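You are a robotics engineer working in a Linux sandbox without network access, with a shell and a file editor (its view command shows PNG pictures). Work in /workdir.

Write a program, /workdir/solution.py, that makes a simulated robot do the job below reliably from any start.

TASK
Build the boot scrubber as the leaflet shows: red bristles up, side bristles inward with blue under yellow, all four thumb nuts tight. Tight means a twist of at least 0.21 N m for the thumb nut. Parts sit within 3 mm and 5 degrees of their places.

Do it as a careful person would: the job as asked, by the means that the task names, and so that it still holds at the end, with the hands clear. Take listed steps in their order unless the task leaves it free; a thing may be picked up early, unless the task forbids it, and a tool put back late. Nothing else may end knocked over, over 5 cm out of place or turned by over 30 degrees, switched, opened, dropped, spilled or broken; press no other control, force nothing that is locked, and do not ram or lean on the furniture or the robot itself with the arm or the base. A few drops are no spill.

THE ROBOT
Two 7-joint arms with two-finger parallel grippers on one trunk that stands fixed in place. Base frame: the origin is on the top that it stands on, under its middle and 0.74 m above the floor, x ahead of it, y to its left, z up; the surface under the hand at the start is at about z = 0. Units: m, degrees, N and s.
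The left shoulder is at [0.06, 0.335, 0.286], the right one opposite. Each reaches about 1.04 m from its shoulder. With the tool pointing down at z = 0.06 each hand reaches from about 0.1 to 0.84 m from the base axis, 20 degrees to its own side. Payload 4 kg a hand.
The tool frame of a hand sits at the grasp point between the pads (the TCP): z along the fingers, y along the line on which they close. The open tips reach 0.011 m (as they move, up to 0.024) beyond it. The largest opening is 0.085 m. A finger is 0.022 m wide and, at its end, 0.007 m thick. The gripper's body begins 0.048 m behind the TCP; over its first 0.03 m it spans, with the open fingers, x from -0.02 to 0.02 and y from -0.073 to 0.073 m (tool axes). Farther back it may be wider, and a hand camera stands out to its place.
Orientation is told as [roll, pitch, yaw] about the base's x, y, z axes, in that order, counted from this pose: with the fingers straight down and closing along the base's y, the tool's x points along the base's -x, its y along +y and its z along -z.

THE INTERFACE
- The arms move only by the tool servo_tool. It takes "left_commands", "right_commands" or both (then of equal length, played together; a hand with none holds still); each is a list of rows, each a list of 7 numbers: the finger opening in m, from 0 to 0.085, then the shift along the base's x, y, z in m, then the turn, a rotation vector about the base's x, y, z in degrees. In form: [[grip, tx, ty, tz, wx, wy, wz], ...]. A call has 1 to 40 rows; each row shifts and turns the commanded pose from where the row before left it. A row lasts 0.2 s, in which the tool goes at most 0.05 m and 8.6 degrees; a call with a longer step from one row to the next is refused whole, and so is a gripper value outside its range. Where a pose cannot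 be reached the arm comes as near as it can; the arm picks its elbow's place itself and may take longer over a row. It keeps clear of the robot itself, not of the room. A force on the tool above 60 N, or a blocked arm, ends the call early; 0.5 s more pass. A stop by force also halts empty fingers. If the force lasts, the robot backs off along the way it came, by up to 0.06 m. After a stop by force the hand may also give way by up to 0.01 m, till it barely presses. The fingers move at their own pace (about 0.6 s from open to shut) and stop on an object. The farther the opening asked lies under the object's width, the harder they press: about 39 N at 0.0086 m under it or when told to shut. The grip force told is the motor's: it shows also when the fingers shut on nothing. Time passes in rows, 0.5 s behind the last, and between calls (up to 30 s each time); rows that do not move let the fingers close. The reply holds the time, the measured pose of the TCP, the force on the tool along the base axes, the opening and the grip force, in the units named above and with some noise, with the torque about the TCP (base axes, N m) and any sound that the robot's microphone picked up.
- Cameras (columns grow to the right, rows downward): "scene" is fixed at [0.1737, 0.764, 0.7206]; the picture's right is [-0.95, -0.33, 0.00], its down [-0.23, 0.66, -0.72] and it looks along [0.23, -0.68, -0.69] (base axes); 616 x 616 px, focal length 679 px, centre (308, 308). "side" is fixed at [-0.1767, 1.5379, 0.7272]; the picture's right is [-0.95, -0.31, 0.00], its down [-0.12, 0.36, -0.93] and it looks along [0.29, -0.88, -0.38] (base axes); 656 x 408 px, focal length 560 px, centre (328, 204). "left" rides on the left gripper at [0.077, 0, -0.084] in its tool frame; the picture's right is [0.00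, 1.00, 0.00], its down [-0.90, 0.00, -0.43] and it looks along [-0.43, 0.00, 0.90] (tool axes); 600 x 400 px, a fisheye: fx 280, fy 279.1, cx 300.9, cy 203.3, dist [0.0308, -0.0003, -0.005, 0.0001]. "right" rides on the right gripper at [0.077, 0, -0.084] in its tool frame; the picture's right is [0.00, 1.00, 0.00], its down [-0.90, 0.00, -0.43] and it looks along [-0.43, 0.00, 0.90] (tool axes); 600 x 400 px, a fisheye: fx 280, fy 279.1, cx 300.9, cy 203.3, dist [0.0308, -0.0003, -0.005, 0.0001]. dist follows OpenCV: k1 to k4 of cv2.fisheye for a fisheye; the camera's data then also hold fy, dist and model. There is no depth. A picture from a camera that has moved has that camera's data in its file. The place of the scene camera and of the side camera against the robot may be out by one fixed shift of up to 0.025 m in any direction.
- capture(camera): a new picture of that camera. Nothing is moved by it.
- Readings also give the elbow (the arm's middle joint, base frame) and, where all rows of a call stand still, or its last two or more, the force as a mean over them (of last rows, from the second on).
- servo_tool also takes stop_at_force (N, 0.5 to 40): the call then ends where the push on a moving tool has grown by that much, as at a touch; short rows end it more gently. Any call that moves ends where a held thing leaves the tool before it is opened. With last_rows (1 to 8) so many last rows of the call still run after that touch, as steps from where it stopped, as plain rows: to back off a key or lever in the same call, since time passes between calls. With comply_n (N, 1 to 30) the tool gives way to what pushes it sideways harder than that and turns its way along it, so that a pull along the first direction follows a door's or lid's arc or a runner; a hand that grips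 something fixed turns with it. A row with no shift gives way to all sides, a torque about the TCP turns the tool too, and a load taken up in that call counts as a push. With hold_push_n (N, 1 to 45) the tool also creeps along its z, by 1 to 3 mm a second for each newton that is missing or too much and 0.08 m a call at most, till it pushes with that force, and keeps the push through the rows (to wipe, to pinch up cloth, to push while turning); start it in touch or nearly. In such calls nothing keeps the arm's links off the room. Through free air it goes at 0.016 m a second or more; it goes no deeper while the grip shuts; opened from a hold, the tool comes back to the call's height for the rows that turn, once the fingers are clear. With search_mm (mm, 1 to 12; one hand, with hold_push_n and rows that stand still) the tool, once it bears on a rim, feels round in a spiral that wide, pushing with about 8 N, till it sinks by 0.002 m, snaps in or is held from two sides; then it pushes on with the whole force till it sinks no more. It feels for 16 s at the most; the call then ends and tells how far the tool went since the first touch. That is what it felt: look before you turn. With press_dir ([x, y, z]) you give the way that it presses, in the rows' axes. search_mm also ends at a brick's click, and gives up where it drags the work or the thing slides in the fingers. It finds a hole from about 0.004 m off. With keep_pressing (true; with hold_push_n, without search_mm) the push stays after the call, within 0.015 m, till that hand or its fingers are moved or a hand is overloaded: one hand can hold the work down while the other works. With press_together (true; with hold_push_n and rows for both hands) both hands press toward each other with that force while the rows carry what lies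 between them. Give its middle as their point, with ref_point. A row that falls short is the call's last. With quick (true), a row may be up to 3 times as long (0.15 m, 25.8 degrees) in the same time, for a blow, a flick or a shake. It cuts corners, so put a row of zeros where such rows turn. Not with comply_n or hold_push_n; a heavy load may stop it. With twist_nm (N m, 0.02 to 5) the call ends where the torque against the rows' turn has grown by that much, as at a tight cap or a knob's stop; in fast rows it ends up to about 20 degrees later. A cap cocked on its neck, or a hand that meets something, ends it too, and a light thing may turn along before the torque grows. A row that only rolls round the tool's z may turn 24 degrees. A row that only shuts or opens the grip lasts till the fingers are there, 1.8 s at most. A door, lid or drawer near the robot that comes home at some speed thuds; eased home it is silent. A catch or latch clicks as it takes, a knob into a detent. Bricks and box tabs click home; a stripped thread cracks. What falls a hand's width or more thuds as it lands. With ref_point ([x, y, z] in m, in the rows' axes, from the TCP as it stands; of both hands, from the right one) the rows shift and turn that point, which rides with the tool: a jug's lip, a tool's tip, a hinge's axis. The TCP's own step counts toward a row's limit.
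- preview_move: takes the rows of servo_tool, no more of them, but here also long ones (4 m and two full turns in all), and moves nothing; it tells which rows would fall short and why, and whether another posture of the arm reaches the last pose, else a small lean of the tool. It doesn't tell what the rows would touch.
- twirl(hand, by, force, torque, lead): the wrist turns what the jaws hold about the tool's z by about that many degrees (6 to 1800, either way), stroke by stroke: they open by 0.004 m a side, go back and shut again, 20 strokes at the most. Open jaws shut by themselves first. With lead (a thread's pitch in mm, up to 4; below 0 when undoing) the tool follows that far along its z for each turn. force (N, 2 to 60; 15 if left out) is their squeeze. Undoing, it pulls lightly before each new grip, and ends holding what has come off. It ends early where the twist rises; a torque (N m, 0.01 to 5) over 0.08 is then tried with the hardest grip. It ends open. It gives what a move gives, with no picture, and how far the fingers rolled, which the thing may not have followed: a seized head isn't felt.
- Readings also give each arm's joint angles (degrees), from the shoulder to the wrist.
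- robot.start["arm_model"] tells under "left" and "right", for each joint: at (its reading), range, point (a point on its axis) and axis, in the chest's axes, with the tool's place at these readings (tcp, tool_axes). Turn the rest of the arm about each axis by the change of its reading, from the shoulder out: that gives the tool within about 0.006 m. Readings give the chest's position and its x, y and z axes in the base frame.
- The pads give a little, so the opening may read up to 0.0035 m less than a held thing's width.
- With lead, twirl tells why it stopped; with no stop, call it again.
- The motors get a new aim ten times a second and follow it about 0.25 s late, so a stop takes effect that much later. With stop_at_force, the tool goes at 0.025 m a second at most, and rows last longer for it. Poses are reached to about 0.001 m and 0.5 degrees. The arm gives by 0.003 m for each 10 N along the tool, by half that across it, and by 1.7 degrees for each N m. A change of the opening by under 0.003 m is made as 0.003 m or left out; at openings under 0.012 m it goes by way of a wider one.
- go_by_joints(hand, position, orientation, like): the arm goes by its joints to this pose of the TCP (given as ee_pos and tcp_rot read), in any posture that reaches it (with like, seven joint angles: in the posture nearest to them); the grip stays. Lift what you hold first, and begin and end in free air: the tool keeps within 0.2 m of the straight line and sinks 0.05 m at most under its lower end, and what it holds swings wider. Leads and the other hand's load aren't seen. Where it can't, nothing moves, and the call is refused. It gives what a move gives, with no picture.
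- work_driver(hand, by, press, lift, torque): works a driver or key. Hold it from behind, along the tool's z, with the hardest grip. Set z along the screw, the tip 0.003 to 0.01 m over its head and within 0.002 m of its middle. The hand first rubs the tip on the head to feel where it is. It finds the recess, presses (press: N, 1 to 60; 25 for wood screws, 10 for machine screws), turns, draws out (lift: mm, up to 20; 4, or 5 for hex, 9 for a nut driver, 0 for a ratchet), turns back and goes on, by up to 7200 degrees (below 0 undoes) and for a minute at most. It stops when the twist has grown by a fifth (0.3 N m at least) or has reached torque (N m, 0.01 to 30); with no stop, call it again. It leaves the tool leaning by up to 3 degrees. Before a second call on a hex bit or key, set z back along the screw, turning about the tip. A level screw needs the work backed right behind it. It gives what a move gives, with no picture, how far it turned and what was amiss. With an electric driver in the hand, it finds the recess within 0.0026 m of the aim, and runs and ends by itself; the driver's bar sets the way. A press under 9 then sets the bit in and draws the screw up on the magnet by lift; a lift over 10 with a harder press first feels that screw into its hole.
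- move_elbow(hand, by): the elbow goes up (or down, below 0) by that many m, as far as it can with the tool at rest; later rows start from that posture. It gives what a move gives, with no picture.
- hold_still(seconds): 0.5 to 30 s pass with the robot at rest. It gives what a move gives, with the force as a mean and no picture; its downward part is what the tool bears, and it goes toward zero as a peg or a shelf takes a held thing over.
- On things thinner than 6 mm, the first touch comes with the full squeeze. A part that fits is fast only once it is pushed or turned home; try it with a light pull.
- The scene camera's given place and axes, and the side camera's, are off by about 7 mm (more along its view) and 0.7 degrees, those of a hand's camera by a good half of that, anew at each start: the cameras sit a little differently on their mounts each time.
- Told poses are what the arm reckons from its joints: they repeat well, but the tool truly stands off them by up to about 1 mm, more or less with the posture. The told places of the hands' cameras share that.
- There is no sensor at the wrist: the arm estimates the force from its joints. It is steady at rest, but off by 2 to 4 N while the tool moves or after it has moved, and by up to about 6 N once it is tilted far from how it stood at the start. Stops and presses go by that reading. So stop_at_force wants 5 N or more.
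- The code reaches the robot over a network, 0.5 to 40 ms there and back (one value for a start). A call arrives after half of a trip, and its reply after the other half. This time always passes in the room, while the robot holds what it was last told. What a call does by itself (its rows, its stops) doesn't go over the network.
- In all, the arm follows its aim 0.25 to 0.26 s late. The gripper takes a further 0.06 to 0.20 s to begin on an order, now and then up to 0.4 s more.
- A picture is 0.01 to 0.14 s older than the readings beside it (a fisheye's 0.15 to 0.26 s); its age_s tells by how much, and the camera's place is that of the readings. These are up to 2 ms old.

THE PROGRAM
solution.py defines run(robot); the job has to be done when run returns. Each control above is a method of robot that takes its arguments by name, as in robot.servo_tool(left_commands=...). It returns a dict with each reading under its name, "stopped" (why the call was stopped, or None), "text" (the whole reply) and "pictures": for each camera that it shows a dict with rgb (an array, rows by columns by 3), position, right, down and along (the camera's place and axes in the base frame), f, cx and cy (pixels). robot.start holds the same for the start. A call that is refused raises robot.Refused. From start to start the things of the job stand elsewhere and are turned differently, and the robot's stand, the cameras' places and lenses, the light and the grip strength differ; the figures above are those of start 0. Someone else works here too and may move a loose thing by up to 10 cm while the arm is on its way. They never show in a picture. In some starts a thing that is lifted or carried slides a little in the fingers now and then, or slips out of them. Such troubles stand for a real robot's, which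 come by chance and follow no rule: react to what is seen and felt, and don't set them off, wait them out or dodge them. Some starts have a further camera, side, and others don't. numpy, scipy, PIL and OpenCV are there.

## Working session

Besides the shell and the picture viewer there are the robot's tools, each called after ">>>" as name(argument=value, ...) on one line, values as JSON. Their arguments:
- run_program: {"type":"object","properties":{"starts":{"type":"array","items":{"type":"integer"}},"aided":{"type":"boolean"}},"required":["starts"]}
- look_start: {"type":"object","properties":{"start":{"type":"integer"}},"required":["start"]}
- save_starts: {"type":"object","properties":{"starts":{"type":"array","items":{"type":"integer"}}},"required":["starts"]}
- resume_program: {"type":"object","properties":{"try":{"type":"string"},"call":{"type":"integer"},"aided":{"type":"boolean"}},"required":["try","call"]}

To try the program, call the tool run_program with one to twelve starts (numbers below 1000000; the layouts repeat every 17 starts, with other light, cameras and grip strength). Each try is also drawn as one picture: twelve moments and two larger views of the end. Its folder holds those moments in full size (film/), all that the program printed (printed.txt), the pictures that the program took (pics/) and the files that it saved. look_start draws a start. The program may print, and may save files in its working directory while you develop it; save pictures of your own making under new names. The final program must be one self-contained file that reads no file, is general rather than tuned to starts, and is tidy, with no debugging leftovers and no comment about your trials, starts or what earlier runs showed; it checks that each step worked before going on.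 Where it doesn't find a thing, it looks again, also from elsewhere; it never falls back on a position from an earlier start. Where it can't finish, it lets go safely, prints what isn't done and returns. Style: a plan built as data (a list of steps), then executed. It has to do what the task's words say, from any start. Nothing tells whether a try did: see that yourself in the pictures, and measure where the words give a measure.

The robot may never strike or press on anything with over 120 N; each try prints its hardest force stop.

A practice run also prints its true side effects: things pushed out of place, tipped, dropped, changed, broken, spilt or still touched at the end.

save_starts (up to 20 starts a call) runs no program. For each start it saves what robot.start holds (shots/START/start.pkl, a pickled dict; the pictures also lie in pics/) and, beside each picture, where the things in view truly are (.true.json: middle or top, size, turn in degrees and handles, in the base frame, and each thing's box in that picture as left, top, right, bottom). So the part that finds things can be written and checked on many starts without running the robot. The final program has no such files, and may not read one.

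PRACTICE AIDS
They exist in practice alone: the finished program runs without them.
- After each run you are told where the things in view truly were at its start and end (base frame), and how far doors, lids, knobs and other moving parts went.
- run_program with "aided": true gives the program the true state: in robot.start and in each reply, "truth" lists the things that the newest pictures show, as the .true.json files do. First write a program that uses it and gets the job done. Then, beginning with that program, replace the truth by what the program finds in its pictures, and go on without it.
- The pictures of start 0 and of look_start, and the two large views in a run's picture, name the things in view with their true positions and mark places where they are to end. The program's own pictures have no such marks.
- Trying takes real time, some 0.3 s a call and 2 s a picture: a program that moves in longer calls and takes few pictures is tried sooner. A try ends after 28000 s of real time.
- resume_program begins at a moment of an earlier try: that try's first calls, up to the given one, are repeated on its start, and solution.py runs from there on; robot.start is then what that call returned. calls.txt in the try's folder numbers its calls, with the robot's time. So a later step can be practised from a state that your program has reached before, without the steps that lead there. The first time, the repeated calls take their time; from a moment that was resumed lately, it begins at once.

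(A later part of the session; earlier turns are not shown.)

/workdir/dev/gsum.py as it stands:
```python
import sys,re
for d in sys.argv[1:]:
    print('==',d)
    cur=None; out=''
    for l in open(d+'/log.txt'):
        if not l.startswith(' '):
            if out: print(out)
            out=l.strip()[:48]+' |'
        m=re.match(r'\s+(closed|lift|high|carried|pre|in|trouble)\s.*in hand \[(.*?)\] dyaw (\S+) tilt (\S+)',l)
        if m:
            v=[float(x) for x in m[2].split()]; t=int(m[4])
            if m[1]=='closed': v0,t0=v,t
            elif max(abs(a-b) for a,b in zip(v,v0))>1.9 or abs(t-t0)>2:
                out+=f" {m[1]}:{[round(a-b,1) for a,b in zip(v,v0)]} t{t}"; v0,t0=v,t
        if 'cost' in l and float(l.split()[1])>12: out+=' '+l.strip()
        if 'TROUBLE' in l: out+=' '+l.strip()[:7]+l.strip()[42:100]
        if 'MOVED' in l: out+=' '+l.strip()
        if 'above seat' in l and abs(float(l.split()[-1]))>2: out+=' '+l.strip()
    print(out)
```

>>> run_program(starts=[4,5,6,7,8,9,10,11,12,13,14,15], aided=true)

```text
start 4: the program ran to its end; ended at 478 s after 395 calls; force stops 0; side effects: none; picture: runs/010_start4/film.png
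truly, at the start (base frame, m): boot scrubber base middle [0.304, 0.051, 0.071], turned -85.0 degrees; red bottom brush middle [0.389, 0.254, 0.02], turned -92.0 degrees; red bottom brush middle [0.375, -0.16, 0.02], turned -90.0 degrees; red bottom brush middle [0.447, 0.25, 0.02], turned -90.0 degrees; mud bar middle [0.433, -0.161, 0.022], turned -90.0 degrees; blue side brush middle [0.172, 0.232, 0.016], turned -94.0 degrees; yellow side brush middle [0.235, 0.318, 0.016], turned -86.0 degrees; clamp rail middle [0.197, 0.395, 0.006], turned -84.0 degrees; blue side brush middle [0.182, -0.138, 0.016], turned 94.0 degrees; yellow side brush middle [0.239, -0.231, 0.016], turned 85.0 degrees; clamp rail middle [0.302, -0.322, 0.006], turned -91.0 degrees; thumb nut middle [0.38, 0.371, 0.008], turned -57.0 degrees; thumb nut middle [0.5, 0.36, 0.008], turned -116.0 degrees; thumb nut middle [0.382, -0.246, 0.008], turned -95.0 degrees; thumb nut middle [0.564, -0.225, 0.008], turned -67.0 degrees; leaflet middle [0.574, 0.042, 0.14], turned -92.0 degrees
truly, at the end (base frame, m): boot scrubber base middle [0.304, 0.051, 0.071], turned -85.0 degrees; red bottom brush middle [0.396, 0.059, 0.031], turned 95.0 degrees; red bottom brush middle [0.327, 0.053, 0.031], turned -85.0 degrees; red bottom brush middle [0.257, 0.047, 0.031], turned -85.0 degrees; mud bar middle [0.196, 0.042, 0.033], turned -85.0 degrees; blue side brush middle [0.298, 0.133, 0.064], turned -85.0 degrees; yellow side brush middle [0.297, 0.133, 0.096], turned -85.0 degrees; clamp rail middle [0.296, 0.144, 0.118], turned -85.0 degrees; blue side brush middle [0.311, -0.03, 0.064], turned 95.0 degrees; yellow side brush middle [0.311, -0.03, 0.096], turned 95.0 degrees; clamp rail middle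 [0.312, -0.041, 0.118], turned -85.0 degrees; thumb nut middle [0.225, 0.138, 0.139], turned -117.0 degrees; thumb nut middle [0.368, 0.15, 0.139], turned -155.0 degrees; thumb nut middle [0.24, -0.047, 0.139], turned -55.0 degrees; thumb nut middle [0.383, -0.036, 0.139], turned 64.0 degrees

start 5: the program ran to its end; ended at 531 s after 479 calls; force stops 0; side effects: sc nut10 on the floor; picture: runs/010_start5/film.png
truly, at the start (base frame, m): boot scrubber base middle [0.315, 0.044, 0.071], turned -94.0 degrees; red bottom brush middle [0.424, 0.244, 0.02], turned -88.0 degrees; red bottom brush middle [0.413, -0.177, 0.02], turned -95.0 degrees; red bottom brush middle [0.504, 0.232, 0.02], turned -86.0 degrees; mud bar middle [0.499, -0.179, 0.022], turned -85.0 degrees; blue side brush middle [0.282, 0.219, 0.016], turned -93.0 degrees; yellow side brush middle [0.227, 0.3, 0.016], turned -97.0 degrees; clamp rail middle [0.272, 0.383, 0.006], turned -79.0 degrees; blue side brush middle [0.236, -0.148, 0.016], turned 90.0 degrees; yellow side brush middle [0.241, -0.246, 0.016], turned 88.0 degrees; clamp rail middle [0.242, -0.32, 0.006], turned -85.0 degrees; thumb nut middle [0.401, 0.355, 0.008], turned -91.0 degrees; thumb nut middle [0.569, 0.365, 0.008], turned -123.0 degrees; thumb nut middle [0.394, -0.322, 0.008], turned -69.0 degrees; thumb nut middle [0.483, -0.277, 0.008], turned -61.0 degrees; leaflet middle [0.627, 0.051, 0.14], turned -90.0 degrees
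truly, at the end (base frame, m): boot scrubber base middle [0.315, 0.044, 0.071], turned -94.0 degrees; red bottom brush middle [0.408, 0.037, 0.031], turned -94.0 degrees; red bottom brush middle [0.338, 0.043, 0.031], turned -94.0 degrees; red bottom brush middle [0.268, 0.047, 0.031], turned -95.0 degrees; mud bar middle [0.207, 0.051, 0.033], turned -94.0 degrees; blue side brush middle [0.321, 0.125, 0.064], turned -94.0 degrees; yellow side brush middle [0.321, 0.126, 0.096], turned -94.0 degrees; clamp rail middle [0.321, 0.137, 0.118], turned -94.0 degrees; blue side brush middle [0.309, -0.038, 0.064], turned 86.0 degrees; yellow side brush middle [0.309, -0.037, 0.096], turned 86.0 degrees; clamp rail middle [0.308, -0.048, 0.118], turned -94.0 degrees; thumb nut middle [0.393, 0.131, 0.139], turned -125.0 degrees; thumb nut middle [0.569, 0.365, 0.008], turned -123.0 degrees; thumb nut middle [0.212, -1.243, -0.725], turned -94.0 degrees; thumb nut middle [0.27, -0.084, 0.009], turned -23.0 degrees

start 6: the program ran to its end; ended at 467 s after 394 calls; force stops 0; side effects: none; picture: runs/010_start6/film.png
truly, at the start (base frame, m): boot scrubber base middle [0.294, 0.044, 0.071], turned -97.0 degrees; red bottom brush middle [0.381, 0.275, 0.02], turned -88.0 degrees; red bottom brush middle [0.375, -0.16, 0.02], turned -90.0 degrees; red bottom brush middle [0.441, 0.266, 0.02], turned -89.0 degrees; mud bar middle [0.432, -0.167, 0.022], turned -85.0 degrees; blue side brush middle [0.215, 0.227, 0.016], turned -89.0 degrees; yellow side brush middle [0.226, 0.315, 0.016], turned -81.0 degrees; clamp rail middle [0.223, 0.424, 0.006], turned -66.0 degrees; blue side brush middle [0.242, -0.146, 0.016], turned 92.0 degrees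; yellow side brush middle [0.203, -0.239, 0.016], turned 86.0 degrees; clamp rail middle [0.232, -0.332, 0.006], turned -101.0 degrees; thumb nut middle [0.37, 0.367, 0.008], turned -67.0 degrees; thumb nut middle [0.505, 0.325, 0.008], turned -80.0 degrees; thumb nut middle [0.354, -0.262, 0.008], turned -103.0 degrees; thumb nut middle [0.414, -0.274, 0.008], turned -87.0 degrees; leaflet middle [0.572, 0.003, 0.14], turned -91.0 degrees
truly, at the end (base frame, m): boot scrubber base middle [0.294, 0.044, 0.071], turned -97.0 degrees; red bottom brush middle [0.317, 0.041, 0.031], turned -97.0 degrees; red bottom brush middle [0.386, 0.033, 0.031], turned -97.0 degrees; red bottom brush middle [0.247, 0.049, 0.031], turned -97.0 degrees; mud bar middle [0.187, 0.057, 0.033], turned -97.0 degrees; blue side brush middle [0.304, 0.125, 0.064], turned -97.0 degrees; yellow side brush middle [0.303, 0.125, 0.096], turned -97.0 degrees; clamp rail middle [0.305, 0.136, 0.118], turned -97.0 degrees; blue side brush middle [0.284, -0.037, 0.064], turned 83.0 degrees; yellow side brush middle [0.284, -0.037, 0.096], turned 83.0 degrees; clamp rail middle [0.282, -0.048, 0.118], turned -97.0 degrees; thumb nut middle [0.234, 0.145, 0.139], turned -124.0 degrees; thumb nut middle [0.377, 0.128, 0.139], turned -106.0 degrees; thumb nut middle [0.211, -0.04, 0.139], turned -67.0 degrees; thumb nut middle [0.354, -0.057, 0.139], turned -48.0 degrees

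start 7: the program ran to its end; ended at 528 s after 468 calls; force stops 0; side effects: none; picture: runs/010_start7/film.png
truly, at the start (base frame, m): boot scrubber base middle [0.27, 0.046, 0.071], turned -83.0 degrees; red bottom brush middle [0.387, 0.251, 0.02], turned -86.0 degrees; red bottom brush middle [0.396, -0.164, 0.02], turned -91.0 degrees; red bottom brush middle [0.454, 0.264, 0.02], turned -87.0 degrees; mud bar middle [0.449, -0.18, 0.022], turned -84.0 degrees; blue side brush middle [0.234, 0.231, 0.016], turned -86.0 degrees; yellow side brush middle [0.243, 0.327, 0.016], turned -91.0 degrees; clamp rail middle [0.211, 0.42, 0.006], turned -112.0 degrees; blue side brush middle [0.23, -0.134, 0.016], turned 90.0 degrees; yellow side brush middle [0.235, -0.233, 0.016], turned 96.0 degrees; clamp rail middle [0.336, -0.338, 0.006], turned -90.0 degrees; thumb nut middle [0.381, 0.365, 0.008], turned -102.0 degrees; thumb nut middle [0.443, 0.404, 0.008], turned -115.0 degrees; thumb nut middle [0.365, -0.254, 0.008], turned -77.0 degrees; thumb nut middle [0.505, -0.239, 0.008], turned -85.0 degrees; leaflet middle [0.574, 0.045, 0.14], turned -90.0 degrees
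truly, at the end (base frame, m): boot scrubber base middle [0.27, 0.047, 0.071], turned -83.0 degrees; red bottom brush middle [0.363, 0.057, 0.031], turned -83.0 degrees; red bottom brush middle [0.293, 0.049, 0.031], turned -83.0 degrees; red bottom brush middle [0.223, 0.041, 0.031], turned -83.0 degrees; mud bar middle [0.163, 0.034, 0.033], turned -83.0 degrees; blue side brush middle [0.26, 0.128, 0.064], turned -83.0 degrees; yellow side brush middle [0.26, 0.128, 0.096], turned -83.0 degrees; clamp rail middle [0.211, 0.42, 0.006], turned -112.0 degrees; blue side brush middle [0.28, -0.034, 0.064], turned 97.0 degrees; yellow side brush middle [0.28, -0.035, 0.096], turned 97.0 degrees; clamp rail middle [0.281, -0.046, 0.118], turned -84.0 degrees; thumb nut middle [0.188, 0.13, 0.139], turned -156.0 degrees; thumb nut middle [0.33, 0.147, 0.139], turned -153.0 degrees; thumb nut middle [0.209, -0.054, 0.132], turned 31.0 degrees; thumb nut middle [0.352, -0.037, 0.139], turned -60.0 degrees

start 8: the program ran to its end; ended at 488 s after 423 calls; force stops 0; side effects: sc nut10 on the floor; picture: runs/010_start8/film.png
truly, at the start (base frame, m): boot scrubber base middle [0.236, 0.038, 0.071], turned -85.0 degrees; red bottom brush middle [0.388, 0.239, 0.02], turned -87.0 degrees; red bottom brush middle [0.372, -0.179, 0.02], turned -98.0 degrees; red bottom brush middle [0.447, 0.25, 0.02], turned -90.0 degrees; mud bar middle [0.435, -0.112, 0.022], turned -81.0 degrees; blue side brush middle [0.246, 0.218, 0.016], turned -84.0 degrees; yellow side brush middle [0.226, 0.34, 0.016], turned -84.0 degrees; clamp rail middle [0.354, 0.421, 0.006], turned -94.0 degrees; blue side brush middle [0.201, -0.141, 0.016], turned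 91.0 degrees; yellow side brush middle [0.209, -0.239, 0.016], turned 80.0 degrees; clamp rail middle [0.222, -0.317, 0.006], turned -93.0 degrees; thumb nut middle [0.381, 0.358, 0.008], turned -72.0 degrees; thumb nut middle [0.438, 0.335, 0.008], turned -75.0 degrees; thumb nut middle [0.364, -0.286, 0.008], turned -111.0 degrees; thumb nut middle [0.459, -0.288, 0.008], turned -62.0 degrees; leaflet middle [0.572, 0.013, 0.14], turned -91.0 degrees
truly, at the end (base frame, m): boot scrubber base middle [0.236, 0.038, 0.071], turned -85.0 degrees; red bottom brush middle [0.329, 0.046, 0.031], turned -85.0 degrees; red bottom brush middle [0.259, 0.04, 0.031], turned -85.0 degrees; red bottom brush middle [0.049, 0.051, 0.02], turned -63.0 degrees; mud bar middle [0.129, 0.029, 0.033], turned -85.0 degrees; blue side brush middle [0.229, 0.12, 0.064], turned -85.0 degrees; yellow side brush middle [0.229, 0.12, 0.096], turned -85.0 degrees; clamp rail middle [0.228, 0.131, 0.118], turned -85.0 degrees; blue side brush middle [0.243, -0.044, 0.064], turned 94.0 degrees; yellow side brush middle [0.243, -0.044, 0.096], turned 95.0 degrees; clamp rail middle [0.244, -0.054, 0.118], turned -85.0 degrees; thumb nut middle [0.157, 0.125, 0.139], turned -151.0 degrees; thumb nut middle [0.3, 0.136, 0.139], turned -112.0 degrees; thumb nut middle [0.227, -0.621, -0.732], turned 47.0 degrees; thumb nut middle [0.149, -0.213, 0.008], turned 77.0 degrees

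start 9: the program ran to its end; ended at 551 s after 484 calls; force stops 0; side effects: none; picture: runs/010_start9/film.png
truly, at the start (base frame, m): boot scrubber base middle [0.292, 0.045, 0.071], turned -87.0 degrees; red bottom brush middle [0.38, 0.245, 0.02], turned -94.0 degrees; red bottom brush middle [0.366, -0.158, 0.02], turned -78.0 degrees; red bottom brush middle [0.441, 0.247, 0.02], turned -88.0 degrees; mud bar middle [0.442, -0.177, 0.022], turned -95.0 degrees; blue side brush middle [0.205, 0.227, 0.016], turned -90.0 degrees; yellow side brush middle [0.218, 0.351, 0.016], turned -88.0 degrees; clamp rail middle [0.318, 0.429, 0.006], turned -82.0 degrees; blue side brush middle [0.221, -0.142, 0.016], turned 85.0 degrees; yellow side brush middle [0.21, -0.253, 0.016], turned 93.0 degrees; clamp rail middle [0.305, -0.343, 0.006], turned -88.0 degrees; thumb nut middle [0.355, 0.347, 0.008], turned -73.0 degrees; thumb nut middle [0.543, 0.312, 0.008], turned -74.0 degrees; thumb nut middle [0.372, -0.278, 0.008], turned -102.0 degrees; thumb nut middle [0.5, -0.282, 0.008], turned -114.0 degrees; leaflet middle [0.569, 0.024, 0.14], turned -91.0 degrees
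truly, at the end (base frame, m): boot scrubber base middle [0.292, 0.045, 0.071], turned -87.0 degrees; red bottom brush middle [0.385, 0.05, 0.031], turned 93.0 degrees; red bottom brush middle [0.315, 0.047, 0.031], turned -87.0 degrees; red bottom brush middle [0.245, 0.042, 0.031], turned -87.0 degrees; mud bar middle [0.184, 0.04, 0.033], turned -87.0 degrees; blue side brush middle [0.288, 0.127, 0.064], turned -87.0 degrees; yellow side brush middle [0.288, 0.127, 0.096], turned -87.0 degrees; clamp rail middle [0.287, 0.138, 0.118], turned -87.0 degrees; blue side brush middle [0.296, -0.036, 0.064], turned 93.0 degrees; yellow side brush middle [0.296, -0.037, 0.096], turned 93.0 degrees; clamp rail middle [0.297, -0.048, 0.118], turned -87.0 degrees; thumb nut middle [0.359, 0.142, 0.139], turned -116.0 degrees; thumb nut middle [0.543, 0.312, 0.008], turned -74.0 degrees; thumb nut middle [0.285, -0.103, 0.008], turned -3.0 degrees; thumb nut middle [0.5, -0.282, 0.008], turned -114.0 degrees

start 10: the program ran to its end; ended at 476 s after 406 calls; force stops 0; side effects: none; picture: runs/010_start10/film.png
truly, at the start (base frame, m): boot scrubber base middle [0.327, 0.042, 0.071], turned -96.0 degrees; red bottom brush middle [0.395, 0.248, 0.02], turned -100.0 degrees; red bottom brush middle [0.435, -0.173, 0.02], turned -86.0 degrees; red bottom brush middle [0.474, 0.254, 0.02], turned -99.0 degrees; mud bar middle [0.493, -0.165, 0.022], turned -86.0 degrees; blue side brush middle [0.231, 0.233, 0.016], turned -86.0 degrees; yellow side brush middle [0.245, 0.345, 0.016], turned -86.0 degrees; clamp rail middle [0.332, 0.424, 0.006], turned -88.0 degrees; blue side brush middle [0.28, -0.134, 0.016], turned 90.0 degrees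; yellow side brush middle [0.273, -0.221, 0.016], turned 83.0 degrees; clamp rail middle [0.395, -0.325, 0.006], turned -94.0 degrees; thumb nut middle [0.422, 0.352, 0.008], turned -73.0 degrees; thumb nut middle [0.54, 0.371, 0.008], turned -76.0 degrees; thumb nut middle [0.4, -0.272, 0.008], turned -96.0 degrees; thumb nut middle [0.467, -0.257, 0.008], turned -96.0 degrees; leaflet middle [0.62, -0.038, 0.14], turned -89.0 degrees
truly, at the end (base frame, m): boot scrubber base middle [0.327, 0.042, 0.071], turned -96.0 degrees; red bottom brush middle [0.35, 0.039, 0.031], turned -96.0 degrees; red bottom brush middle [0.42, 0.033, 0.031], turned -96.0 degrees; red bottom brush middle [0.28, 0.047, 0.031], turned -96.0 degrees; mud bar middle [0.22, 0.052, 0.033], turned -96.0 degrees; blue side brush middle [0.335, 0.123, 0.064], turned -96.0 degrees; yellow side brush middle [0.335, 0.123, 0.096], turned -96.0 degrees; clamp rail middle [0.336, 0.134, 0.118], turned -96.0 degrees; blue side brush middle [0.318, -0.039, 0.064], turned 84.0 degrees; yellow side brush middle [0.319, -0.039, 0.096], turned 84.0 degrees; clamp rail middle [0.317, -0.05, 0.118], turned -96.0 degrees; thumb nut middle [0.264, 0.142, 0.139], turned -124.0 degrees; thumb nut middle [0.408, 0.127, 0.139], turned -105.0 degrees; thumb nut middle [0.338, -0.039, -0.732], turned 168.0 degrees; thumb nut middle [0.389, -0.058, 0.139], turned -67.0 degrees

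start 11: the program ran to its end; ended at 460 s after 400 calls; force stops 0; side effects: none; picture: runs/010_start11/film.png
truly, at the start (base frame, m): boot scrubber base middle [0.303, 0.041, 0.071], turned -94.0 degrees; red bottom brush middle [0.428, 0.271, 0.02], turned -96.0 degrees; red bottom brush middle [0.44, -0.173, 0.02], turned -91.0 degrees; red bottom brush middle [0.503, 0.242, 0.02], turned -78.0 degrees; mud bar middle [0.501, -0.108, 0.022], turned -100.0 degrees; blue side brush middle [0.254, 0.237, 0.016], turned -89.0 degrees; yellow side brush middle [0.293, 0.316, 0.016], turned -84.0 degrees; clamp rail middle [0.207, 0.389, 0.006], turned -93.0 degrees; blue side brush middle [0.255, -0.138, 0.016], turned 85.0 degrees; yellow side brush middle [0.259, -0.219, 0.016], turned 87.0 degrees; clamp rail middle [0.229, -0.308, 0.006], turned -92.0 degrees; thumb nut middle [0.405, 0.393, 0.008], turned -91.0 degrees; thumb nut middle [0.513, 0.345, 0.008], turned -99.0 degrees; thumb nut middle [0.428, -0.271, 0.008], turned -57.0 degrees; thumb nut middle [0.454, -0.331, 0.008], turned -88.0 degrees; leaflet middle [0.631, 0.016, 0.14], turned -90.0 degrees
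truly, at the end (base frame, m): boot scrubber base middle [0.303, 0.041, 0.071], turned -94.0 degrees; red bottom brush middle [0.326, 0.04, 0.031], turned -94.0 degrees; red bottom brush middle [0.396, 0.035, 0.031], turned -94.0 degrees; red bottom brush middle [0.256, 0.044, 0.031], turned -94.0 degrees; mud bar middle [0.196, 0.048, 0.033], turned -94.0 degrees; blue side brush middle [0.309, 0.123, 0.064], turned -94.0 degrees; yellow side brush middle [0.309, 0.122, 0.096], turned -94.0 degrees; clamp rail middle [0.309, 0.134, 0.118], turned -94.0 degrees; blue side brush middle [0.297, -0.04, 0.064], turned 86.0 degrees; yellow side brush middle [0.298, -0.041, 0.096], turned 86.0 degrees; clamp rail middle [0.296, -0.051, 0.118], turned -94.0 degrees; thumb nut middle [0.238, 0.139, 0.139], turned -146.0 degrees; thumb nut middle [0.381, 0.129, 0.139], turned -126.0 degrees; thumb nut middle [0.225, -0.047, 0.139], turned 14.0 degrees; thumb nut middle [0.368, -0.057, 0.139], turned -44.0 degrees

start 12: the program ran to its end; ended at 457 s after 371 calls; force stops 0; side effects: none; picture: runs/010_start12/film.png
truly, at the start (base frame, m): boot scrubber base middle [0.3, 0.041, 0.071], turned -94.0 degrees; red bottom brush middle [0.438, 0.254, 0.02], turned -91.0 degrees; red bottom brush middle [0.434, -0.157, 0.02], turned -88.0 degrees; red bottom brush middle [0.497, 0.25, 0.02], turned -90.0 degrees; mud bar middle [0.495, -0.158, 0.022], turned -101.0 degrees; blue side brush middle [0.271, 0.22, 0.016], turned -92.0 degrees; yellow side brush middle [0.293, 0.33, 0.016], turned -110.0 degrees; clamp rail middle [0.362, 0.431, 0.006], turned -94.0 degrees; blue side brush middle [0.264, -0.135, 0.016], turned 88.0 degrees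; yellow side brush middle [0.29, -0.232, 0.016], turned 97.0 degrees; clamp rail middle [0.306, -0.342, 0.006], turned -89.0 degrees; thumb nut middle [0.437, 0.368, 0.008], turned -83.0 degrees; thumb nut middle [0.592, 0.323, 0.008], turned -109.0 degrees; thumb nut middle [0.422, -0.271, 0.008], turned -90.0 degrees; thumb nut middle [0.514, -0.284, 0.008], turned -98.0 degrees; leaflet middle [0.619, 0.045, 0.14], turned -90.0 degrees
truly, at the end (base frame, m): boot scrubber base middle [0.3, 0.041, 0.071], turned -94.0 degrees; red bottom brush middle [0.323, 0.039, 0.031], turned -94.0 degrees; red bottom brush middle [0.393, 0.035, 0.031], turned 86.0 degrees; red bottom brush middle [0.253, 0.043, 0.031], turned -94.0 degrees; mud bar middle [0.192, 0.047, 0.033], turned -94.0 degrees; blue side brush middle [0.304, 0.123, 0.064], turned -94.0 degrees; yellow side brush middle [0.305, 0.122, 0.096], turned -94.0 degrees; clamp rail middle [0.306, 0.133, 0.118], turned -94.0 degrees; blue side brush middle [0.294, -0.04, 0.064], turned 86.0 degrees; yellow side brush middle [0.295, -0.041, 0.096], turned 86.0 degrees; clamp rail middle [0.294, -0.052, 0.118], turned -94.0 degrees; thumb nut middle [0.234, 0.138, 0.139], turned -119.0 degrees; thumb nut middle [0.377, 0.129, 0.139], turned 156.0 degrees; thumb nut middle [0.222, -0.048, 0.139], turned -43.0 degrees; thumb nut middle [0.366, -0.057, 0.139], turned -65.0 degrees

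start 13: the program ran to its end; ended at 482 s after 396 calls; force stops 0; side effects: none; picture: runs/010_start13/film.png
truly, at the start (base frame, m): boot scrubber base middle [0.276, 0.044, 0.071], turned -86.0 degrees; red bottom brush middle [0.356, 0.277, 0.02], turned -91.0 degrees; red bottom brush middle [0.371, -0.183, 0.02], turned -88.0 degrees; red bottom brush middle [0.442, 0.266, 0.02], turned -77.0 degrees; mud bar middle [0.456, -0.141, 0.022], turned -87.0 degrees; blue side brush middle [0.183, 0.226, 0.016], turned -96.0 degrees; yellow side brush middle [0.219, 0.311, 0.016], turned -88.0 degrees; clamp rail middle [0.22, 0.404, 0.006], turned -107.0 degrees; blue side brush middle [0.226, -0.137, 0.016], turned 89.0 degrees; yellow side brush middle [0.215, -0.218, 0.016], turned 97.0 degrees; clamp rail middle [0.208, -0.294, 0.006], turned -85.0 degrees; thumb nut middle [0.351, 0.401, 0.008], turned -63.0 degrees; thumb nut middle [0.504, 0.369, 0.008], turned -95.0 degrees; thumb nut middle [0.339, -0.319, 0.008], turned -103.0 degrees; thumb nut middle [0.506, -0.262, 0.008], turned -76.0 degrees; leaflet middle [0.574, 0.045, 0.14], turned -90.0 degrees
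truly, at the end (base frame, m): boot scrubber base middle [0.276, 0.044, 0.071], turned -86.0 degrees; red bottom brush middle [0.369, 0.05, 0.031], turned -86.0 degrees; red bottom brush middle [0.299, 0.046, 0.031], turned -86.0 degrees; red bottom brush middle [0.229, 0.04, 0.031], turned -86.0 degrees; mud bar middle [0.168, 0.036, 0.033], turned -86.0 degrees; blue side brush middle [0.27, 0.126, 0.064], turned -86.0 degrees; yellow side brush middle [0.27, 0.126, 0.096], turned -86.0 degrees; clamp rail middle [0.27, 0.137, 0.118], turned -86.0 degrees; blue side brush middle [0.282, -0.037, 0.064], turned 94.0 degrees; yellow side brush middle [0.282, -0.038, 0.096], turned 94.0 degrees; clamp rail middle [0.282, -0.049, 0.118], turned -86.0 degrees; thumb nut middle [0.197, 0.131, 0.139], turned -131.0 degrees; thumb nut middle [0.341, 0.142, 0.139], turned -138.0 degrees; thumb nut middle [0.211, -0.054, 0.139], turned -34.0 degrees; thumb nut middle [0.355, -0.044, 0.139], turned -36.0 degrees

start 14: the program ran to its end; ended at 468 s after 390 calls; force stops 0; side effects: none; picture: runs/010_start14/film.png
truly, at the start (base frame, m): boot scrubber base middle [0.327, 0.058, 0.071], turned -89.0 degrees; red bottom brush middle [0.367, 0.25, 0.02], turned -89.0 degrees; red bottom brush middle [0.386, -0.167, 0.02], turned -88.0 degrees; red bottom brush middle [0.432, 0.256, 0.02], turned -82.0 degrees; mud bar middle [0.44, -0.147, 0.022], turned -85.0 degrees; blue side brush middle [0.24, 0.233, 0.016], turned -91.0 degrees; yellow side brush middle [0.228, 0.316, 0.016], turned -96.0 degrees; clamp rail middle [0.216, 0.391, 0.006], turned -86.0 degrees; blue side brush middle [0.18, -0.126, 0.016], turned 100.0 degrees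; yellow side brush middle [0.23, -0.217, 0.016], turned 90.0 degrees; clamp rail middle [0.224, -0.28, 0.006], turned -86.0 degrees; thumb nut middle [0.382, 0.377, 0.008], turned -114.0 degrees; thumb nut middle [0.453, 0.379, 0.008], turned -68.0 degrees; thumb nut middle [0.374, -0.3, 0.008], turned -68.0 degrees; thumb nut middle [0.442, -0.283, 0.008], turned -97.0 degrees; leaflet middle [0.574, 0.045, 0.14], turned -90.0 degrees
truly, at the end (base frame, m): boot scrubber base middle [0.327, 0.058, 0.071], turned -89.0 degrees; red bottom brush middle [0.35, 0.059, 0.031], turned 91.0 degrees; red bottom brush middle [0.28, 0.058, 0.031], turned -89.0 degrees; red bottom brush middle [0.42, 0.061, 0.031], turned 91.0 degrees; mud bar middle [0.219, 0.056, 0.033], turned -89.0 degrees; blue side brush middle [0.326, 0.14, 0.064], turned -89.0 degrees; yellow side brush middle [0.326, 0.14, 0.096], turned -89.0 degrees; clamp rail middle [0.325, 0.151, 0.118], turned -89.0 degrees; blue side brush middle [0.329, -0.023, 0.064], turned 91.0 degrees; yellow side brush middle [0.329, -0.023, 0.096], turned 91.0 degrees; clamp rail middle [0.328, -0.035, 0.118], turned -89.0 degrees; thumb nut middle [0.253, 0.15, 0.139], turned -159.0 degrees; thumb nut middle [0.397, 0.153, 0.139], turned -98.0 degrees; thumb nut middle [0.257, -0.036, 0.139], turned -19.0 degrees; thumb nut middle [0.401, -0.033, 0.139], turned -60.0 degrees

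start 15: the program ran to its end; ended at 478 s after 406 calls; force stops 0; side effects: none; picture: runs/010_start15/film.png
truly, at the start (base frame, m): boot scrubber base middle [0.337, 0.038, 0.071], turned -87.0 degrees; red bottom brush middle [0.432, 0.255, 0.02], turned -78.0 degrees; red bottom brush middle [0.432, -0.188, 0.02], turned -86.0 degrees; red bottom brush middle [0.501, 0.26, 0.02], turned -87.0 degrees; mud bar middle [0.503, -0.18, 0.022], turned -96.0 degrees; blue side brush middle [0.239, 0.224, 0.016], turned -98.0 degrees; yellow side brush middle [0.224, 0.323, 0.016], turned -92.0 degrees; clamp rail middle [0.24, 0.413, 0.006], turned -85.0 degrees; blue side brush middle [0.282, -0.143, 0.016], turned 92.0 degrees; yellow side brush middle [0.24, -0.226, 0.016], turned 92.0 degrees; clamp rail middle [0.311, -0.32, 0.006], turned -87.0 degrees; thumb nut middle [0.431, 0.36, 0.008], turned -104.0 degrees; thumb nut middle [0.553, 0.354, 0.008], turned -56.0 degrees; thumb nut middle [0.42, -0.27, 0.008], turned -90.0 degrees; thumb nut middle [0.604, -0.237, 0.008], turned -55.0 degrees; leaflet middle [0.624, 0.045, 0.14], turned -90.0 degrees
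truly, at the end (base frame, m): boot scrubber base middle [0.337, 0.038, 0.071], turned -87.0 degrees; red bottom brush middle [0.43, 0.043, 0.031], turned -87.0 degrees; red bottom brush middle [0.36, 0.039, 0.031], turned -87.0 degrees; red bottom brush middle [0.29, 0.036, 0.031], turned -87.0 degrees; mud bar middle [0.229, 0.033, 0.033], turned -87.0 degrees; blue side brush middle [0.333, 0.12, 0.064], turned -87.0 degrees; yellow side brush middle [0.333, 0.12, 0.096], turned -87.0 degrees; clamp rail middle [0.332, 0.131, 0.118], turned -87.0 degrees; blue side brush middle [0.342, -0.043, 0.064], turned 93.0 degrees; yellow side brush middle [0.342, -0.044, 0.096], turned 93.0 degrees; clamp rail middle [0.342, -0.055, 0.118], turned -87.0 degrees; thumb nut middle [0.26, 0.127, 0.139], turned -138.0 degrees; thumb nut middle [0.404, 0.135, 0.139], turned -97.0 degrees; thumb nut middle [0.27, -0.059, 0.139], turned -58.0 degrees; thumb nut middle [0.414, -0.051, 0.139], turned 36.0 degrees
```

```bash
cd /workdir; python3 dev/gsum.py runs/010_start{4,5,6,7,8,9,10,11,12,13,14,15} | grep -v '|$' | sed -e 's/TROUBLEal (stopped in row/STOP row/g; s/the held thing left the/LEFT/g' | cut -c1-300 | grep -vE '\| cost [0-9.]+ pen [0-9.]+ pick [0-9.]+ clr [0-9.-]+ op [0-9.]+ place [0-9.]+ clr [0-9.-]+$'
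```

```text
== runs/010_start4
red brush 0 [0.447, 0.25, 0.02] -90.0 0 [0.0, 0. | MOVED red brush [0.447, 0.25, 0.02] -90.0 -> [0.445, 0.313, 0.02] -90.0 0 TROUBLE
red brush 1 [0.445, 0.313, 0.02] -90.0 0 [0.0, 0 | above seat 6.4 MOVED red brush [0.258, 0.047, 0.037] -85.0 -> [0.257, 0.047, 0.031] -85.0 0
rail 0 [0.197, 0.395, 0.006] -84.0 0 [0.0, 0.012 | cost 13.2 pen 6.4 pick 0.1 clr 25.0 op 52 place 6.7 clr 4.8 cost 24.6 pen 0.0 pick 17.6 clr 25.0 op 52 place 7.0 clr 4.8
thumb nut 0 [0.564, -0.225, 0.008] -67.0 0 [0.0, | cost 17.1 pen 0.0 pick 17.0 clr 0.7 op 54.4 place 0.0 clr 11.6 cost 35.5 pen 0.0 pick 35.5 clr 0.7 op 54.4 place 0.1 clr 11.6
thumb nut 0 [0.38, 0.371, 0.008] -57.0 0 [0.0, 0 | above seat 7.4 MOVED thumb nut [0.224, 0.137, 0.147] -115.0 -> [0.225, 0.138, 0.139] -117.0 0
== runs/010_start5
red brush 0 [0.504, 0.232, 0.02] -86.0 0 [0.0, 0 | TROUBLEl (stopped in row 1 (left hand): LEFT t trouble:[1.0, 2.6, 29.6] t0
red brush 1 [0.502, 0.231, 0.02] -85.0 0 [0.0, 0 | MOVED red brush [0.502, 0.231, 0.02] -85.0 -> [0.417, 0.221, 0.02] -85.0 0 TROUBLE
yellow brush 0 [0.227, 0.3, 0.016] -97.0 0 [0.0, | carried:[2.6, 0.2, 6.9] t0 pre:[1.8, -0.8, 3.2] t1
thumb nut 0 [0.394, -0.322, 0.008] -69.0 0 [0.0, | TROUBLEal (fell short) MOVED thumb nut [0.245, -0.051, 0.183] -26.0 -> [0.258, -0.883, -0.724] -97.0 90 MOVED thumb nut [0.258, -0.883, -0.724] -97.0 -> [0.257, -0.89, -0.724] -97.0 90
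thumb nut 1 [0.483, -0.277, 0.008] -61.0 0 [0.0, | MOVED thumb nut [0.257, -0.89, -0.724] -97.0 -> [0.212, -1.243, -0.725] -94.0 90 TROUBLEal (fell short) MOVED thumb nut [0.246, -0.051, 0.181] -6.0 -> [0.27, -0.084, 0.009] -23.0 9
thumb nut 2 [0.27, -0.084, 0.009] -23.0 9 [-0.00 | cost 72.0 pen 0.0 pick 72.0 clr -12.0 op 54.4 place 0.1 clr 11.6 cost 70.4 pen 0.0 pick 70.3 clr -11.7 op 54.4 place 0.0 clr 11.6 TROUBLEal (fell short)
thumb nut 0 [0.27, -0.084, 0.009] -23.0 9 [-0.00 | cost 72.1 pen 0.0 pick 72.0 clr -12.0 op 54.4 place 0.1 clr 11.6 cost 70.4 pen 0.0 pick 70.3 clr -11.7 op 54.4 place 0.1 clr 11.6 TROUBLEal (fell short)
thumb nut 1 [0.27, -0.084, 0.009] -23.0 9 [-0.00 | cost 72.1 pen 0.0 pick 72.0 clr -12.0 op 54.4 place 0.1 clr 11.6 cost 70.4 pen 0.0 pick 70.3 clr -11.7 op 54.4 place 0.1 clr 11.6 TROUBLEal (fell short)
thumb nut 2 [0.27, -0.084, 0.009] -23.0 9 [-0.00 | cost 72.1 pen 0.0 pick 72.0 clr -12.0 op 54.4 place 0.1 clr 11.6 cost 70.4 pen 0.0 pick 70.3 clr -11.7 op 54.4 place 0.1 clr 11.6 TROUBLEal (fell short)
thumb nut 0 [0.27, -0.084, 0.009] -23.0 9 [-0.00 | cost 72.1 pen 0.0 pick 72.0 clr -12.0 op 54.4 place 0.1 clr 11.6 cost 70.4 pen 0.0 pick 70.3 clr -11.7 op 54.4 place 0.0 clr 11.6 TROUBLEal (fell short)
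thumb nut 1 [0.27, -0.084, 0.009] -23.0 9 [-0.00 | cost 72.1 pen 0.0 pick 72.0 clr -12.0 op 54.4 place 0.1 clr 11.6 cost 70.4 pen 0.0 pick 70.3 clr -11.7 op 54.4 place 0.0 clr 11.6 TROUBLEal (fell short)
thumb nut 2 [0.27, -0.084, 0.009] -23.0 9 [-0.00 | cost 72.1 pen 0.0 pick 72.0 clr -12.0 op 54.4 place 0.1 clr 11.6 cost 70.4 pen 0.0 pick 70.3 clr -11.7 op 54.4 place 0.0 clr 11.6 TROUBLEal (fell short)
== runs/010_start6
red brush 0 [0.375, -0.16, 0.02] -90.0 0 [0.0, 0 | cost 19.1 pen 1.7 pick 10.4 clr 4.5 op 50 place 7.0 clr 4.7 above seat 6.5 MOVED red brush [0.386, 0.032, 0.038] -97.0 -> [0.386, 0.033, 0.031] -97.0 0
blue brush 0 [0.242, -0.146, 0.016] 92.0 0 [0.0, | lift:[4.0, 3.7, 30.1] t0 STOP row 1 (right hand): LEFT trouble:[0.8, 0.2, 8.9] t0
thumb nut 0 [0.505, 0.325, 0.008] -80.0 0 [0.0,  | above seat 7.6 MOVED thumb nut [0.377, 0.127, 0.148] -106.0 -> [0.377, 0.128, 0.139] -106.0 0
== runs/010_start7
red brush 0 [0.454, 0.264, 0.02] -87.0 0 [0.0, 0 | in:[-0.3, -0.5, -1.0] t4
blue brush 0 [0.23, -0.134, 0.016] 90.0 0 [0.0,  | MOVED blue brush [0.23, -0.134, 0.016] 90.0 -> [0.294, -0.165, 0.016] 88.0 0 TROUBLE
blue brush 0 [0.234, 0.231, 0.016] -86.0 0 [0.0, | above seat 39.8 MOVED blue brush [0.26, 0.127, 0.105] -83.0 -> [0.26, 0.128, 0.064] -83.0 0
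rail 0 [0.336, -0.338, 0.006] -90.0 0 [0.0, 0.01 | TROUBLEal (fell short) MOVED rail [0.281, -0.048, 0.167] -83.0 -> [0.281, -0.046, 0.118] -84.0 0
rail 1 [0.281, -0.046, 0.118] -84.0 0 [0.112, 0. | TROUBLEal (fell short)
rail 2 [0.281, -0.046, 0.118] -84.0 0 [0.112, 0. | lift:[0.2, 0.3, 30.1] t0 high:[0.3, -0.1, -14.6] t0 carried:[-0.8, 0.5, -11.2] t0 TROUBLEal (fell short)
rail 0 [0.281, -0.046, 0.118] -84.0 0 [0.112, 0. | lift:[0.7, 0.6, 30.3] t0 high:[0.1, -0.1, -14.4] t0 TROUBLEal (fell short) trouble:[-1.0, 5.7, 0.2] t0
rail 1 [0.281, -0.046, 0.118] -84.0 0 [0.112, 0. | TROUBLEal (fell short)
rail 2 [0.281, -0.046, 0.118] -84.0 0 [0.112, 0. | TROUBLEal (fell short)
thumb nut 0 [0.365, -0.254, 0.008] -77.0 0 [0.0, | TROUBLEal (fell short) MOVED thumb nut [0.214, -0.059, 0.182] -34.0 -> [0.197, -0.228, 0.008] 16.0 180
thumb nut 1 [0.197, -0.228, 0.008] 16.0 180 [0.0 | cost 43.7 pen 0.0 pick 43.6 clr 25.0 op 54.4 place 0.1 clr 11.6 in:[0.0, 0.7, -0.6] t174 above seat -3.9
thumb nut 0 [0.505, -0.239, 0.008] -85.0 0 [0.0, | above seat 17.8 MOVED thumb nut [0.353, -0.038, 0.158] -54.0 -> [0.352, -0.037, 0.139] -60.0 0
== runs/010_start8
red brush 0 [0.447, 0.25, 0.02] -90.0 0 [0.0, 0. | TROUBLEl (fell short) MOVED red brush [0.218, 0.056, 0.185] -85.0 -> [0.049, 0.051, 0.02] -63.0 0
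red brush 1 [0.049, 0.051, 0.02] -63.0 0 [0.0, 0 | TROUBLEl (fell short)
red brush 2 [0.049, 0.051, 0.02] -63.0 0 [0.0, 0 | TROUBLEl (fell short)
blue brush 0 [0.201, -0.141, 0.016] 91.0 0 [0.0, | above seat 89.8 MOVED blue brush [0.243, -0.043, 0.154] 95.0 -> [0.243, -0.044, 0.064] 94.0 0
rail 0 [0.222, -0.317, 0.006] -93.0 0 [0.0, 0.01 | in:[1.2, -0.6, 0.6] t4 above seat 6.6
thumb nut 0 [0.364, -0.286, 0.008] -111.0 0 [0.0 | TROUBLEal (fell short) MOVED thumb nut [0.177, -0.065, 0.182] -56.0 -> [0.252, -0.568, -0.722] 179.0 32 MOVED thumb nut [0.252, -0.568, -0.722] 179.0 -> [0.258, -0.576, -0.711] -152.0 50
thumb nut 1 [0.459, -0.288, 0.008] -62.0 0 [0.0, | MOVED thumb nut [0.258, -0.576, -0.711] -152.0 -> [0.227, -0.621, -0.732] 47.0 0 TROUBLEal (fell short) MOVED thumb nut [0.181, -0.067, 0.181] 2.0 -> [0.149, -0.213, 0.008] 77.0 180
thumb nut 2 [0.149, -0.213, 0.008] 77.0 180 [0.0 | cost 52.4 pen 0.0 pick 52.4 clr 25.0 op 54.4 place 0.1 clr 11.6 TROUBLEl (fell short)
thumb nut 0 [0.149, -0.213, 0.008] 77.0 180 [0.0 | cost 52.4 pen 0.0 pick 52.4 clr 25.0 op 54.4 place 0.1 clr 11.6 TROUBLEl (fell short)
thumb nut 1 [0.149, -0.213, 0.008] 77.0 180 [0.0 | cost 52.4 pen 0.0 pick 52.4 clr 25.0 op 54.4 place 0.1 clr 11.6 TROUBLEl (fell short)
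thumb nut 2 [0.149, -0.213, 0.008] 77.0 180 [0.0 | cost 52.4 pen 0.0 pick 52.4 clr 25.0 op 54.4 place 0.1 clr 11.6 TROUBLEl (fell short)
thumb nut 0 [0.381, 0.358, 0.008] -72.0 0 [0.0,  | high:[-0.1, -0.3, 3.8] t0 above seat 7.2 MOVED thumb nut [0.156, 0.124, 0.147] -151.0 -> [0.157, 0.125, 0.139] -151.0 0
== runs/010_start9
red brush 0 [0.441, 0.247, 0.02] -88.0 0 [0.0, 0 | lift:[-0.9, -1.3, 29.5] t2 TROUBLEl (stopped in row 1 (left hand): LEFT t trouble:[1.5, -1.2, 9.1] t0
yellow brush 0 [0.21, -0.253, 0.016] 93.0 0 [0.0 | MOVED yellow brush [0.21, -0.253, 0.016] 93.0 -> [0.276, -0.196, 0.016] 93.0 0 TROUBLE
yellow brush 1 [0.276, -0.196, 0.016] 93.0 0 [0. | STOP row 6 (right hand): LEFT trouble:[6.4, 99.6, 168.3] t0
yellow brush 2 [0.285, -0.138, 0.016] 82.0 0 [0. | above seat 41.7 MOVED yellow brush [0.297, -0.036, 0.138] 93.0 -> [0.296, -0.037, 0.096] 93.0 0
rail 0 [0.318, 0.429, 0.006] -82.0 0 [0.0, 0.012 | carried:[0.9, -0.7, 2.8] t1 above seat -2.8
thumb nut 0 [0.372, -0.278, 0.008] -102.0 0 [0.0 | TROUBLEal (fell short) MOVED thumb nut [0.228, -0.056, 0.182] -58.0 -> [0.285, -0.103, 0.008] -3.0 0
thumb nut 1 [0.285, -0.103, 0.008] -3.0 0 [0.0,  | cost 67.5 pen 0.0 pick 67.5 clr -10.8 op 54.4 place 0.1 clr 11.6 cost 65.2 pen 0.0 pick 65.1 clr -10.8 op 54.4 place 0.1 clr 11.6 TROUBLEal (fell short)
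thumb nut 2 [0.285, -0.103, 0.008] -3.0 0 [0.0,  | cost 67.5 pen 0.0 pick 67.5 clr -10.8 op 54.4 place 0.1 clr 11.6 cost 65.2 pen 0.0 pick 65.1 clr -10.8 op 54.4 place 0.1 clr 11.6 TROUBLEal (fell short)
thumb nut 0 [0.285, -0.103, 0.008] -3.0 0 [0.0,  | cost 67.5 pen 0.0 pick 67.5 clr -10.8 op 54.4 place 0.0 clr 11.6 cost 65.2 pen 0.0 pick 65.1 clr -10.8 op 54.4 place 0.1 clr 11.6 TROUBLEal (fell short)
thumb nut 1 [0.285, -0.103, 0.008] -3.0 0 [0.0,  | cost 67.5 pen 0.0 pick 67.5 clr -10.8 op 54.4 place 0.0 clr 11.6 cost 65.2 pen 0.0 pick 65.1 clr -10.8 op 54.4 place 0.1 clr 11.6 TROUBLEal (fell short)
thumb nut 2 [0.285, -0.103, 0.008] -3.0 0 [0.0,  | cost 67.5 pen 0.0 pick 67.5 clr -10.8 op 54.4 place 0.0 clr 11.6 cost 65.2 pen 0.0 pick 65.1 clr -10.8 op 54.4 place 0.1 clr 11.6 TROUBLEal (fell short)
thumb nut 0 [0.285, -0.103, 0.008] -3.0 0 [0.0,  | cost 67.6 pen 0.0 pick 67.5 clr -10.8 op 54.4 place 0.1 clr 11.6 cost 65.2 pen 0.0 pick 65.1 clr -10.8 op 54.4 place 0.1 clr 11.6 TROUBLEal (fell short)
thumb nut 1 [0.285, -0.103, 0.008] -3.0 0 [0.0,  | cost 67.6 pen 0.0 pick 67.5 clr -10.8 op 54.4 place 0.1 clr 11.6 cost 65.2 pen 0.0 pick 65.1 clr -10.8 op 54.4 place 0.1 clr 11.6 TROUBLEal (fell short)
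thumb nut 2 [0.285, -0.103, 0.008] -3.0 0 [0.0,  | cost 67.6 pen 0.0 pick 67.5 clr -10.8 op 54.4 place 0.1 clr 11.6 cost 65.2 pen 0.0 pick 65.1 clr -10.8 op 54.4 place 0.1 clr 11.6 TROUBLEal (fell short)
== runs/010_start10
mud bar 0 [0.493, -0.165, 0.022] -86.0 0 [0.0, 0 | above seat 6.7 MOVED mud bar [0.219, 0.053, 0.04] -96.0 -> [0.22, 0.052, 0.033] -96.0 0
thumb nut 0 [0.4, -0.272, 0.008] -96.0 0 [0.0, 0 | TROUBLEal (fell short) MOVED thumb nut [0.252, -0.052, 0.181] -48.0 -> [0.343, -0.219, 0.008] -83.0 0
thumb nut 1 [0.343, -0.219, 0.008] -83.0 0 [0.0, | TROUBLEal (fell short) MOVED thumb nut [0.251, -0.052, 0.182] -49.0 -> [0.305, -0.154, 0.008] 46.0 180
thumb nut 2 [0.305, -0.154, 0.008] 46.0 180 [0.0 | TROUBLEal (fell short) MOVED thumb nut [0.251, -0.053, 0.18] 70.0 -> [0.338, -0.039, -0.732] 168.0 180
== runs/010_start11
blue brush 0 [0.255, -0.138, 0.016] 85.0 0 [0.0, | MOVED blue brush [0.255, -0.138, 0.016] 85.0 -> [0.302, -0.127, 0.016] 85.0 9 TROUBLE MOVED blue brush [0.302, -0.127, 0.016] 85.0 -> [0.302, -0.13, 0.016] 85.0 0
== runs/010_start12
mud bar 0 [0.495, -0.158, 0.022] -101.0 0 [0.0,  | above seat 6.8 MOVED mud bar [0.193, 0.049, 0.04] -94.0 -> [0.192, 0.047, 0.033] -94.0 0
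blue brush 0 [0.271, 0.22, 0.016] -92.0 0 [0.0,  | above seat 74.3 MOVED blue brush [0.305, 0.122, 0.138] -94.0 -> [0.304, 0.123, 0.064] -94.0 0
thumb nut 0 [0.422, -0.271, 0.008] -90.0 0 [0.0, | above seat 7.0 MOVED thumb nut [0.222, -0.047, 0.147] -46.0 -> [0.222, -0.048, 0.139] -43.0 0
thumb nut 0 [0.437, 0.368, 0.008] -83.0 0 [0.0,  | above seat 7.5 MOVED thumb nut [0.234, 0.138, 0.147] -122.0 -> [0.234, 0.138, 0.139] -119.0 0
== runs/010_start13
red brush 0 [0.442, 0.266, 0.02] -77.0 0 [0.0, 0 | carried:[-0.7, 0.7, 3.6] t0
yellow brush 0 [0.219, 0.311, 0.016] -88.0 0 [0. | TROUBLEl (stopped in row 6 (left hand): LEFT t trouble:[50.6, -65.6, 161.0] t0
yellow brush 1 [0.245, 0.217, 0.016] -86.0 0 [0. | cost 36.8 pen 4.6 pick 31.8 clr -3.5 op 68 place 0.4 clr 12.0 cost 32.8 pen 0.0 pick 32.2 clr -3.5 op 68 place 0.6 clr 11.8
thumb nut 0 [0.339, -0.319, 0.008] -103.0 0 [0.0 | above seat 7.6 MOVED thumb nut [0.211, -0.053, 0.148] -36.0 -> [0.211, -0.054, 0.139] -34.0 0
== runs/010_start14
red brush 0 [0.432, 0.256, 0.02] -82.0 0 [0.0, 0 | cost 15.1 pen 1.7 pick 6.2 clr 7.7 op 50 place 7.2 clr 4.7 above seat 7.3 MOVED red brush [0.421, 0.06, 0.037] 91.0 -> [0.42, 0.061, 0.031] 91.0 0
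mud bar 0 [0.44, -0.147, 0.022] -85.0 0 [0.0, 0. | above seat 5.6 MOVED mud bar [0.219, 0.056, 0.039] -89.0 -> [0.219, 0.056, 0.033] -89.0 0
rail 0 [0.216, 0.391, 0.006] -86.0 0 [0.0, 0.012 | MOVED rail [0.216, 0.391, 0.006] -86.0 -> [0.259, 0.314, 0.006] -92.0 0 TROUBLE
== runs/010_start15
red brush 0 [0.432, -0.188, 0.02] -86.0 0 [0.0,  | carried:[0.4, 0.6, 3.8] t0
blue brush 0 [0.282, -0.143, 0.016] 92.0 0 [0.0, | lift:[-0.7, 0.9, 28.5] t2 STOP row 1 (right hand): LEFT trouble:[-1.1, 1.8, 19.1] t0
blue brush 0 [0.239, 0.224, 0.016] -98.0 0 [0.0, | carried:[0.0, 0.1, 2.5] t2
yellow brush 0 [0.224, 0.323, 0.016] -92.0 0 [0. | high:[2.2, -0.1, 6.1] t1
```

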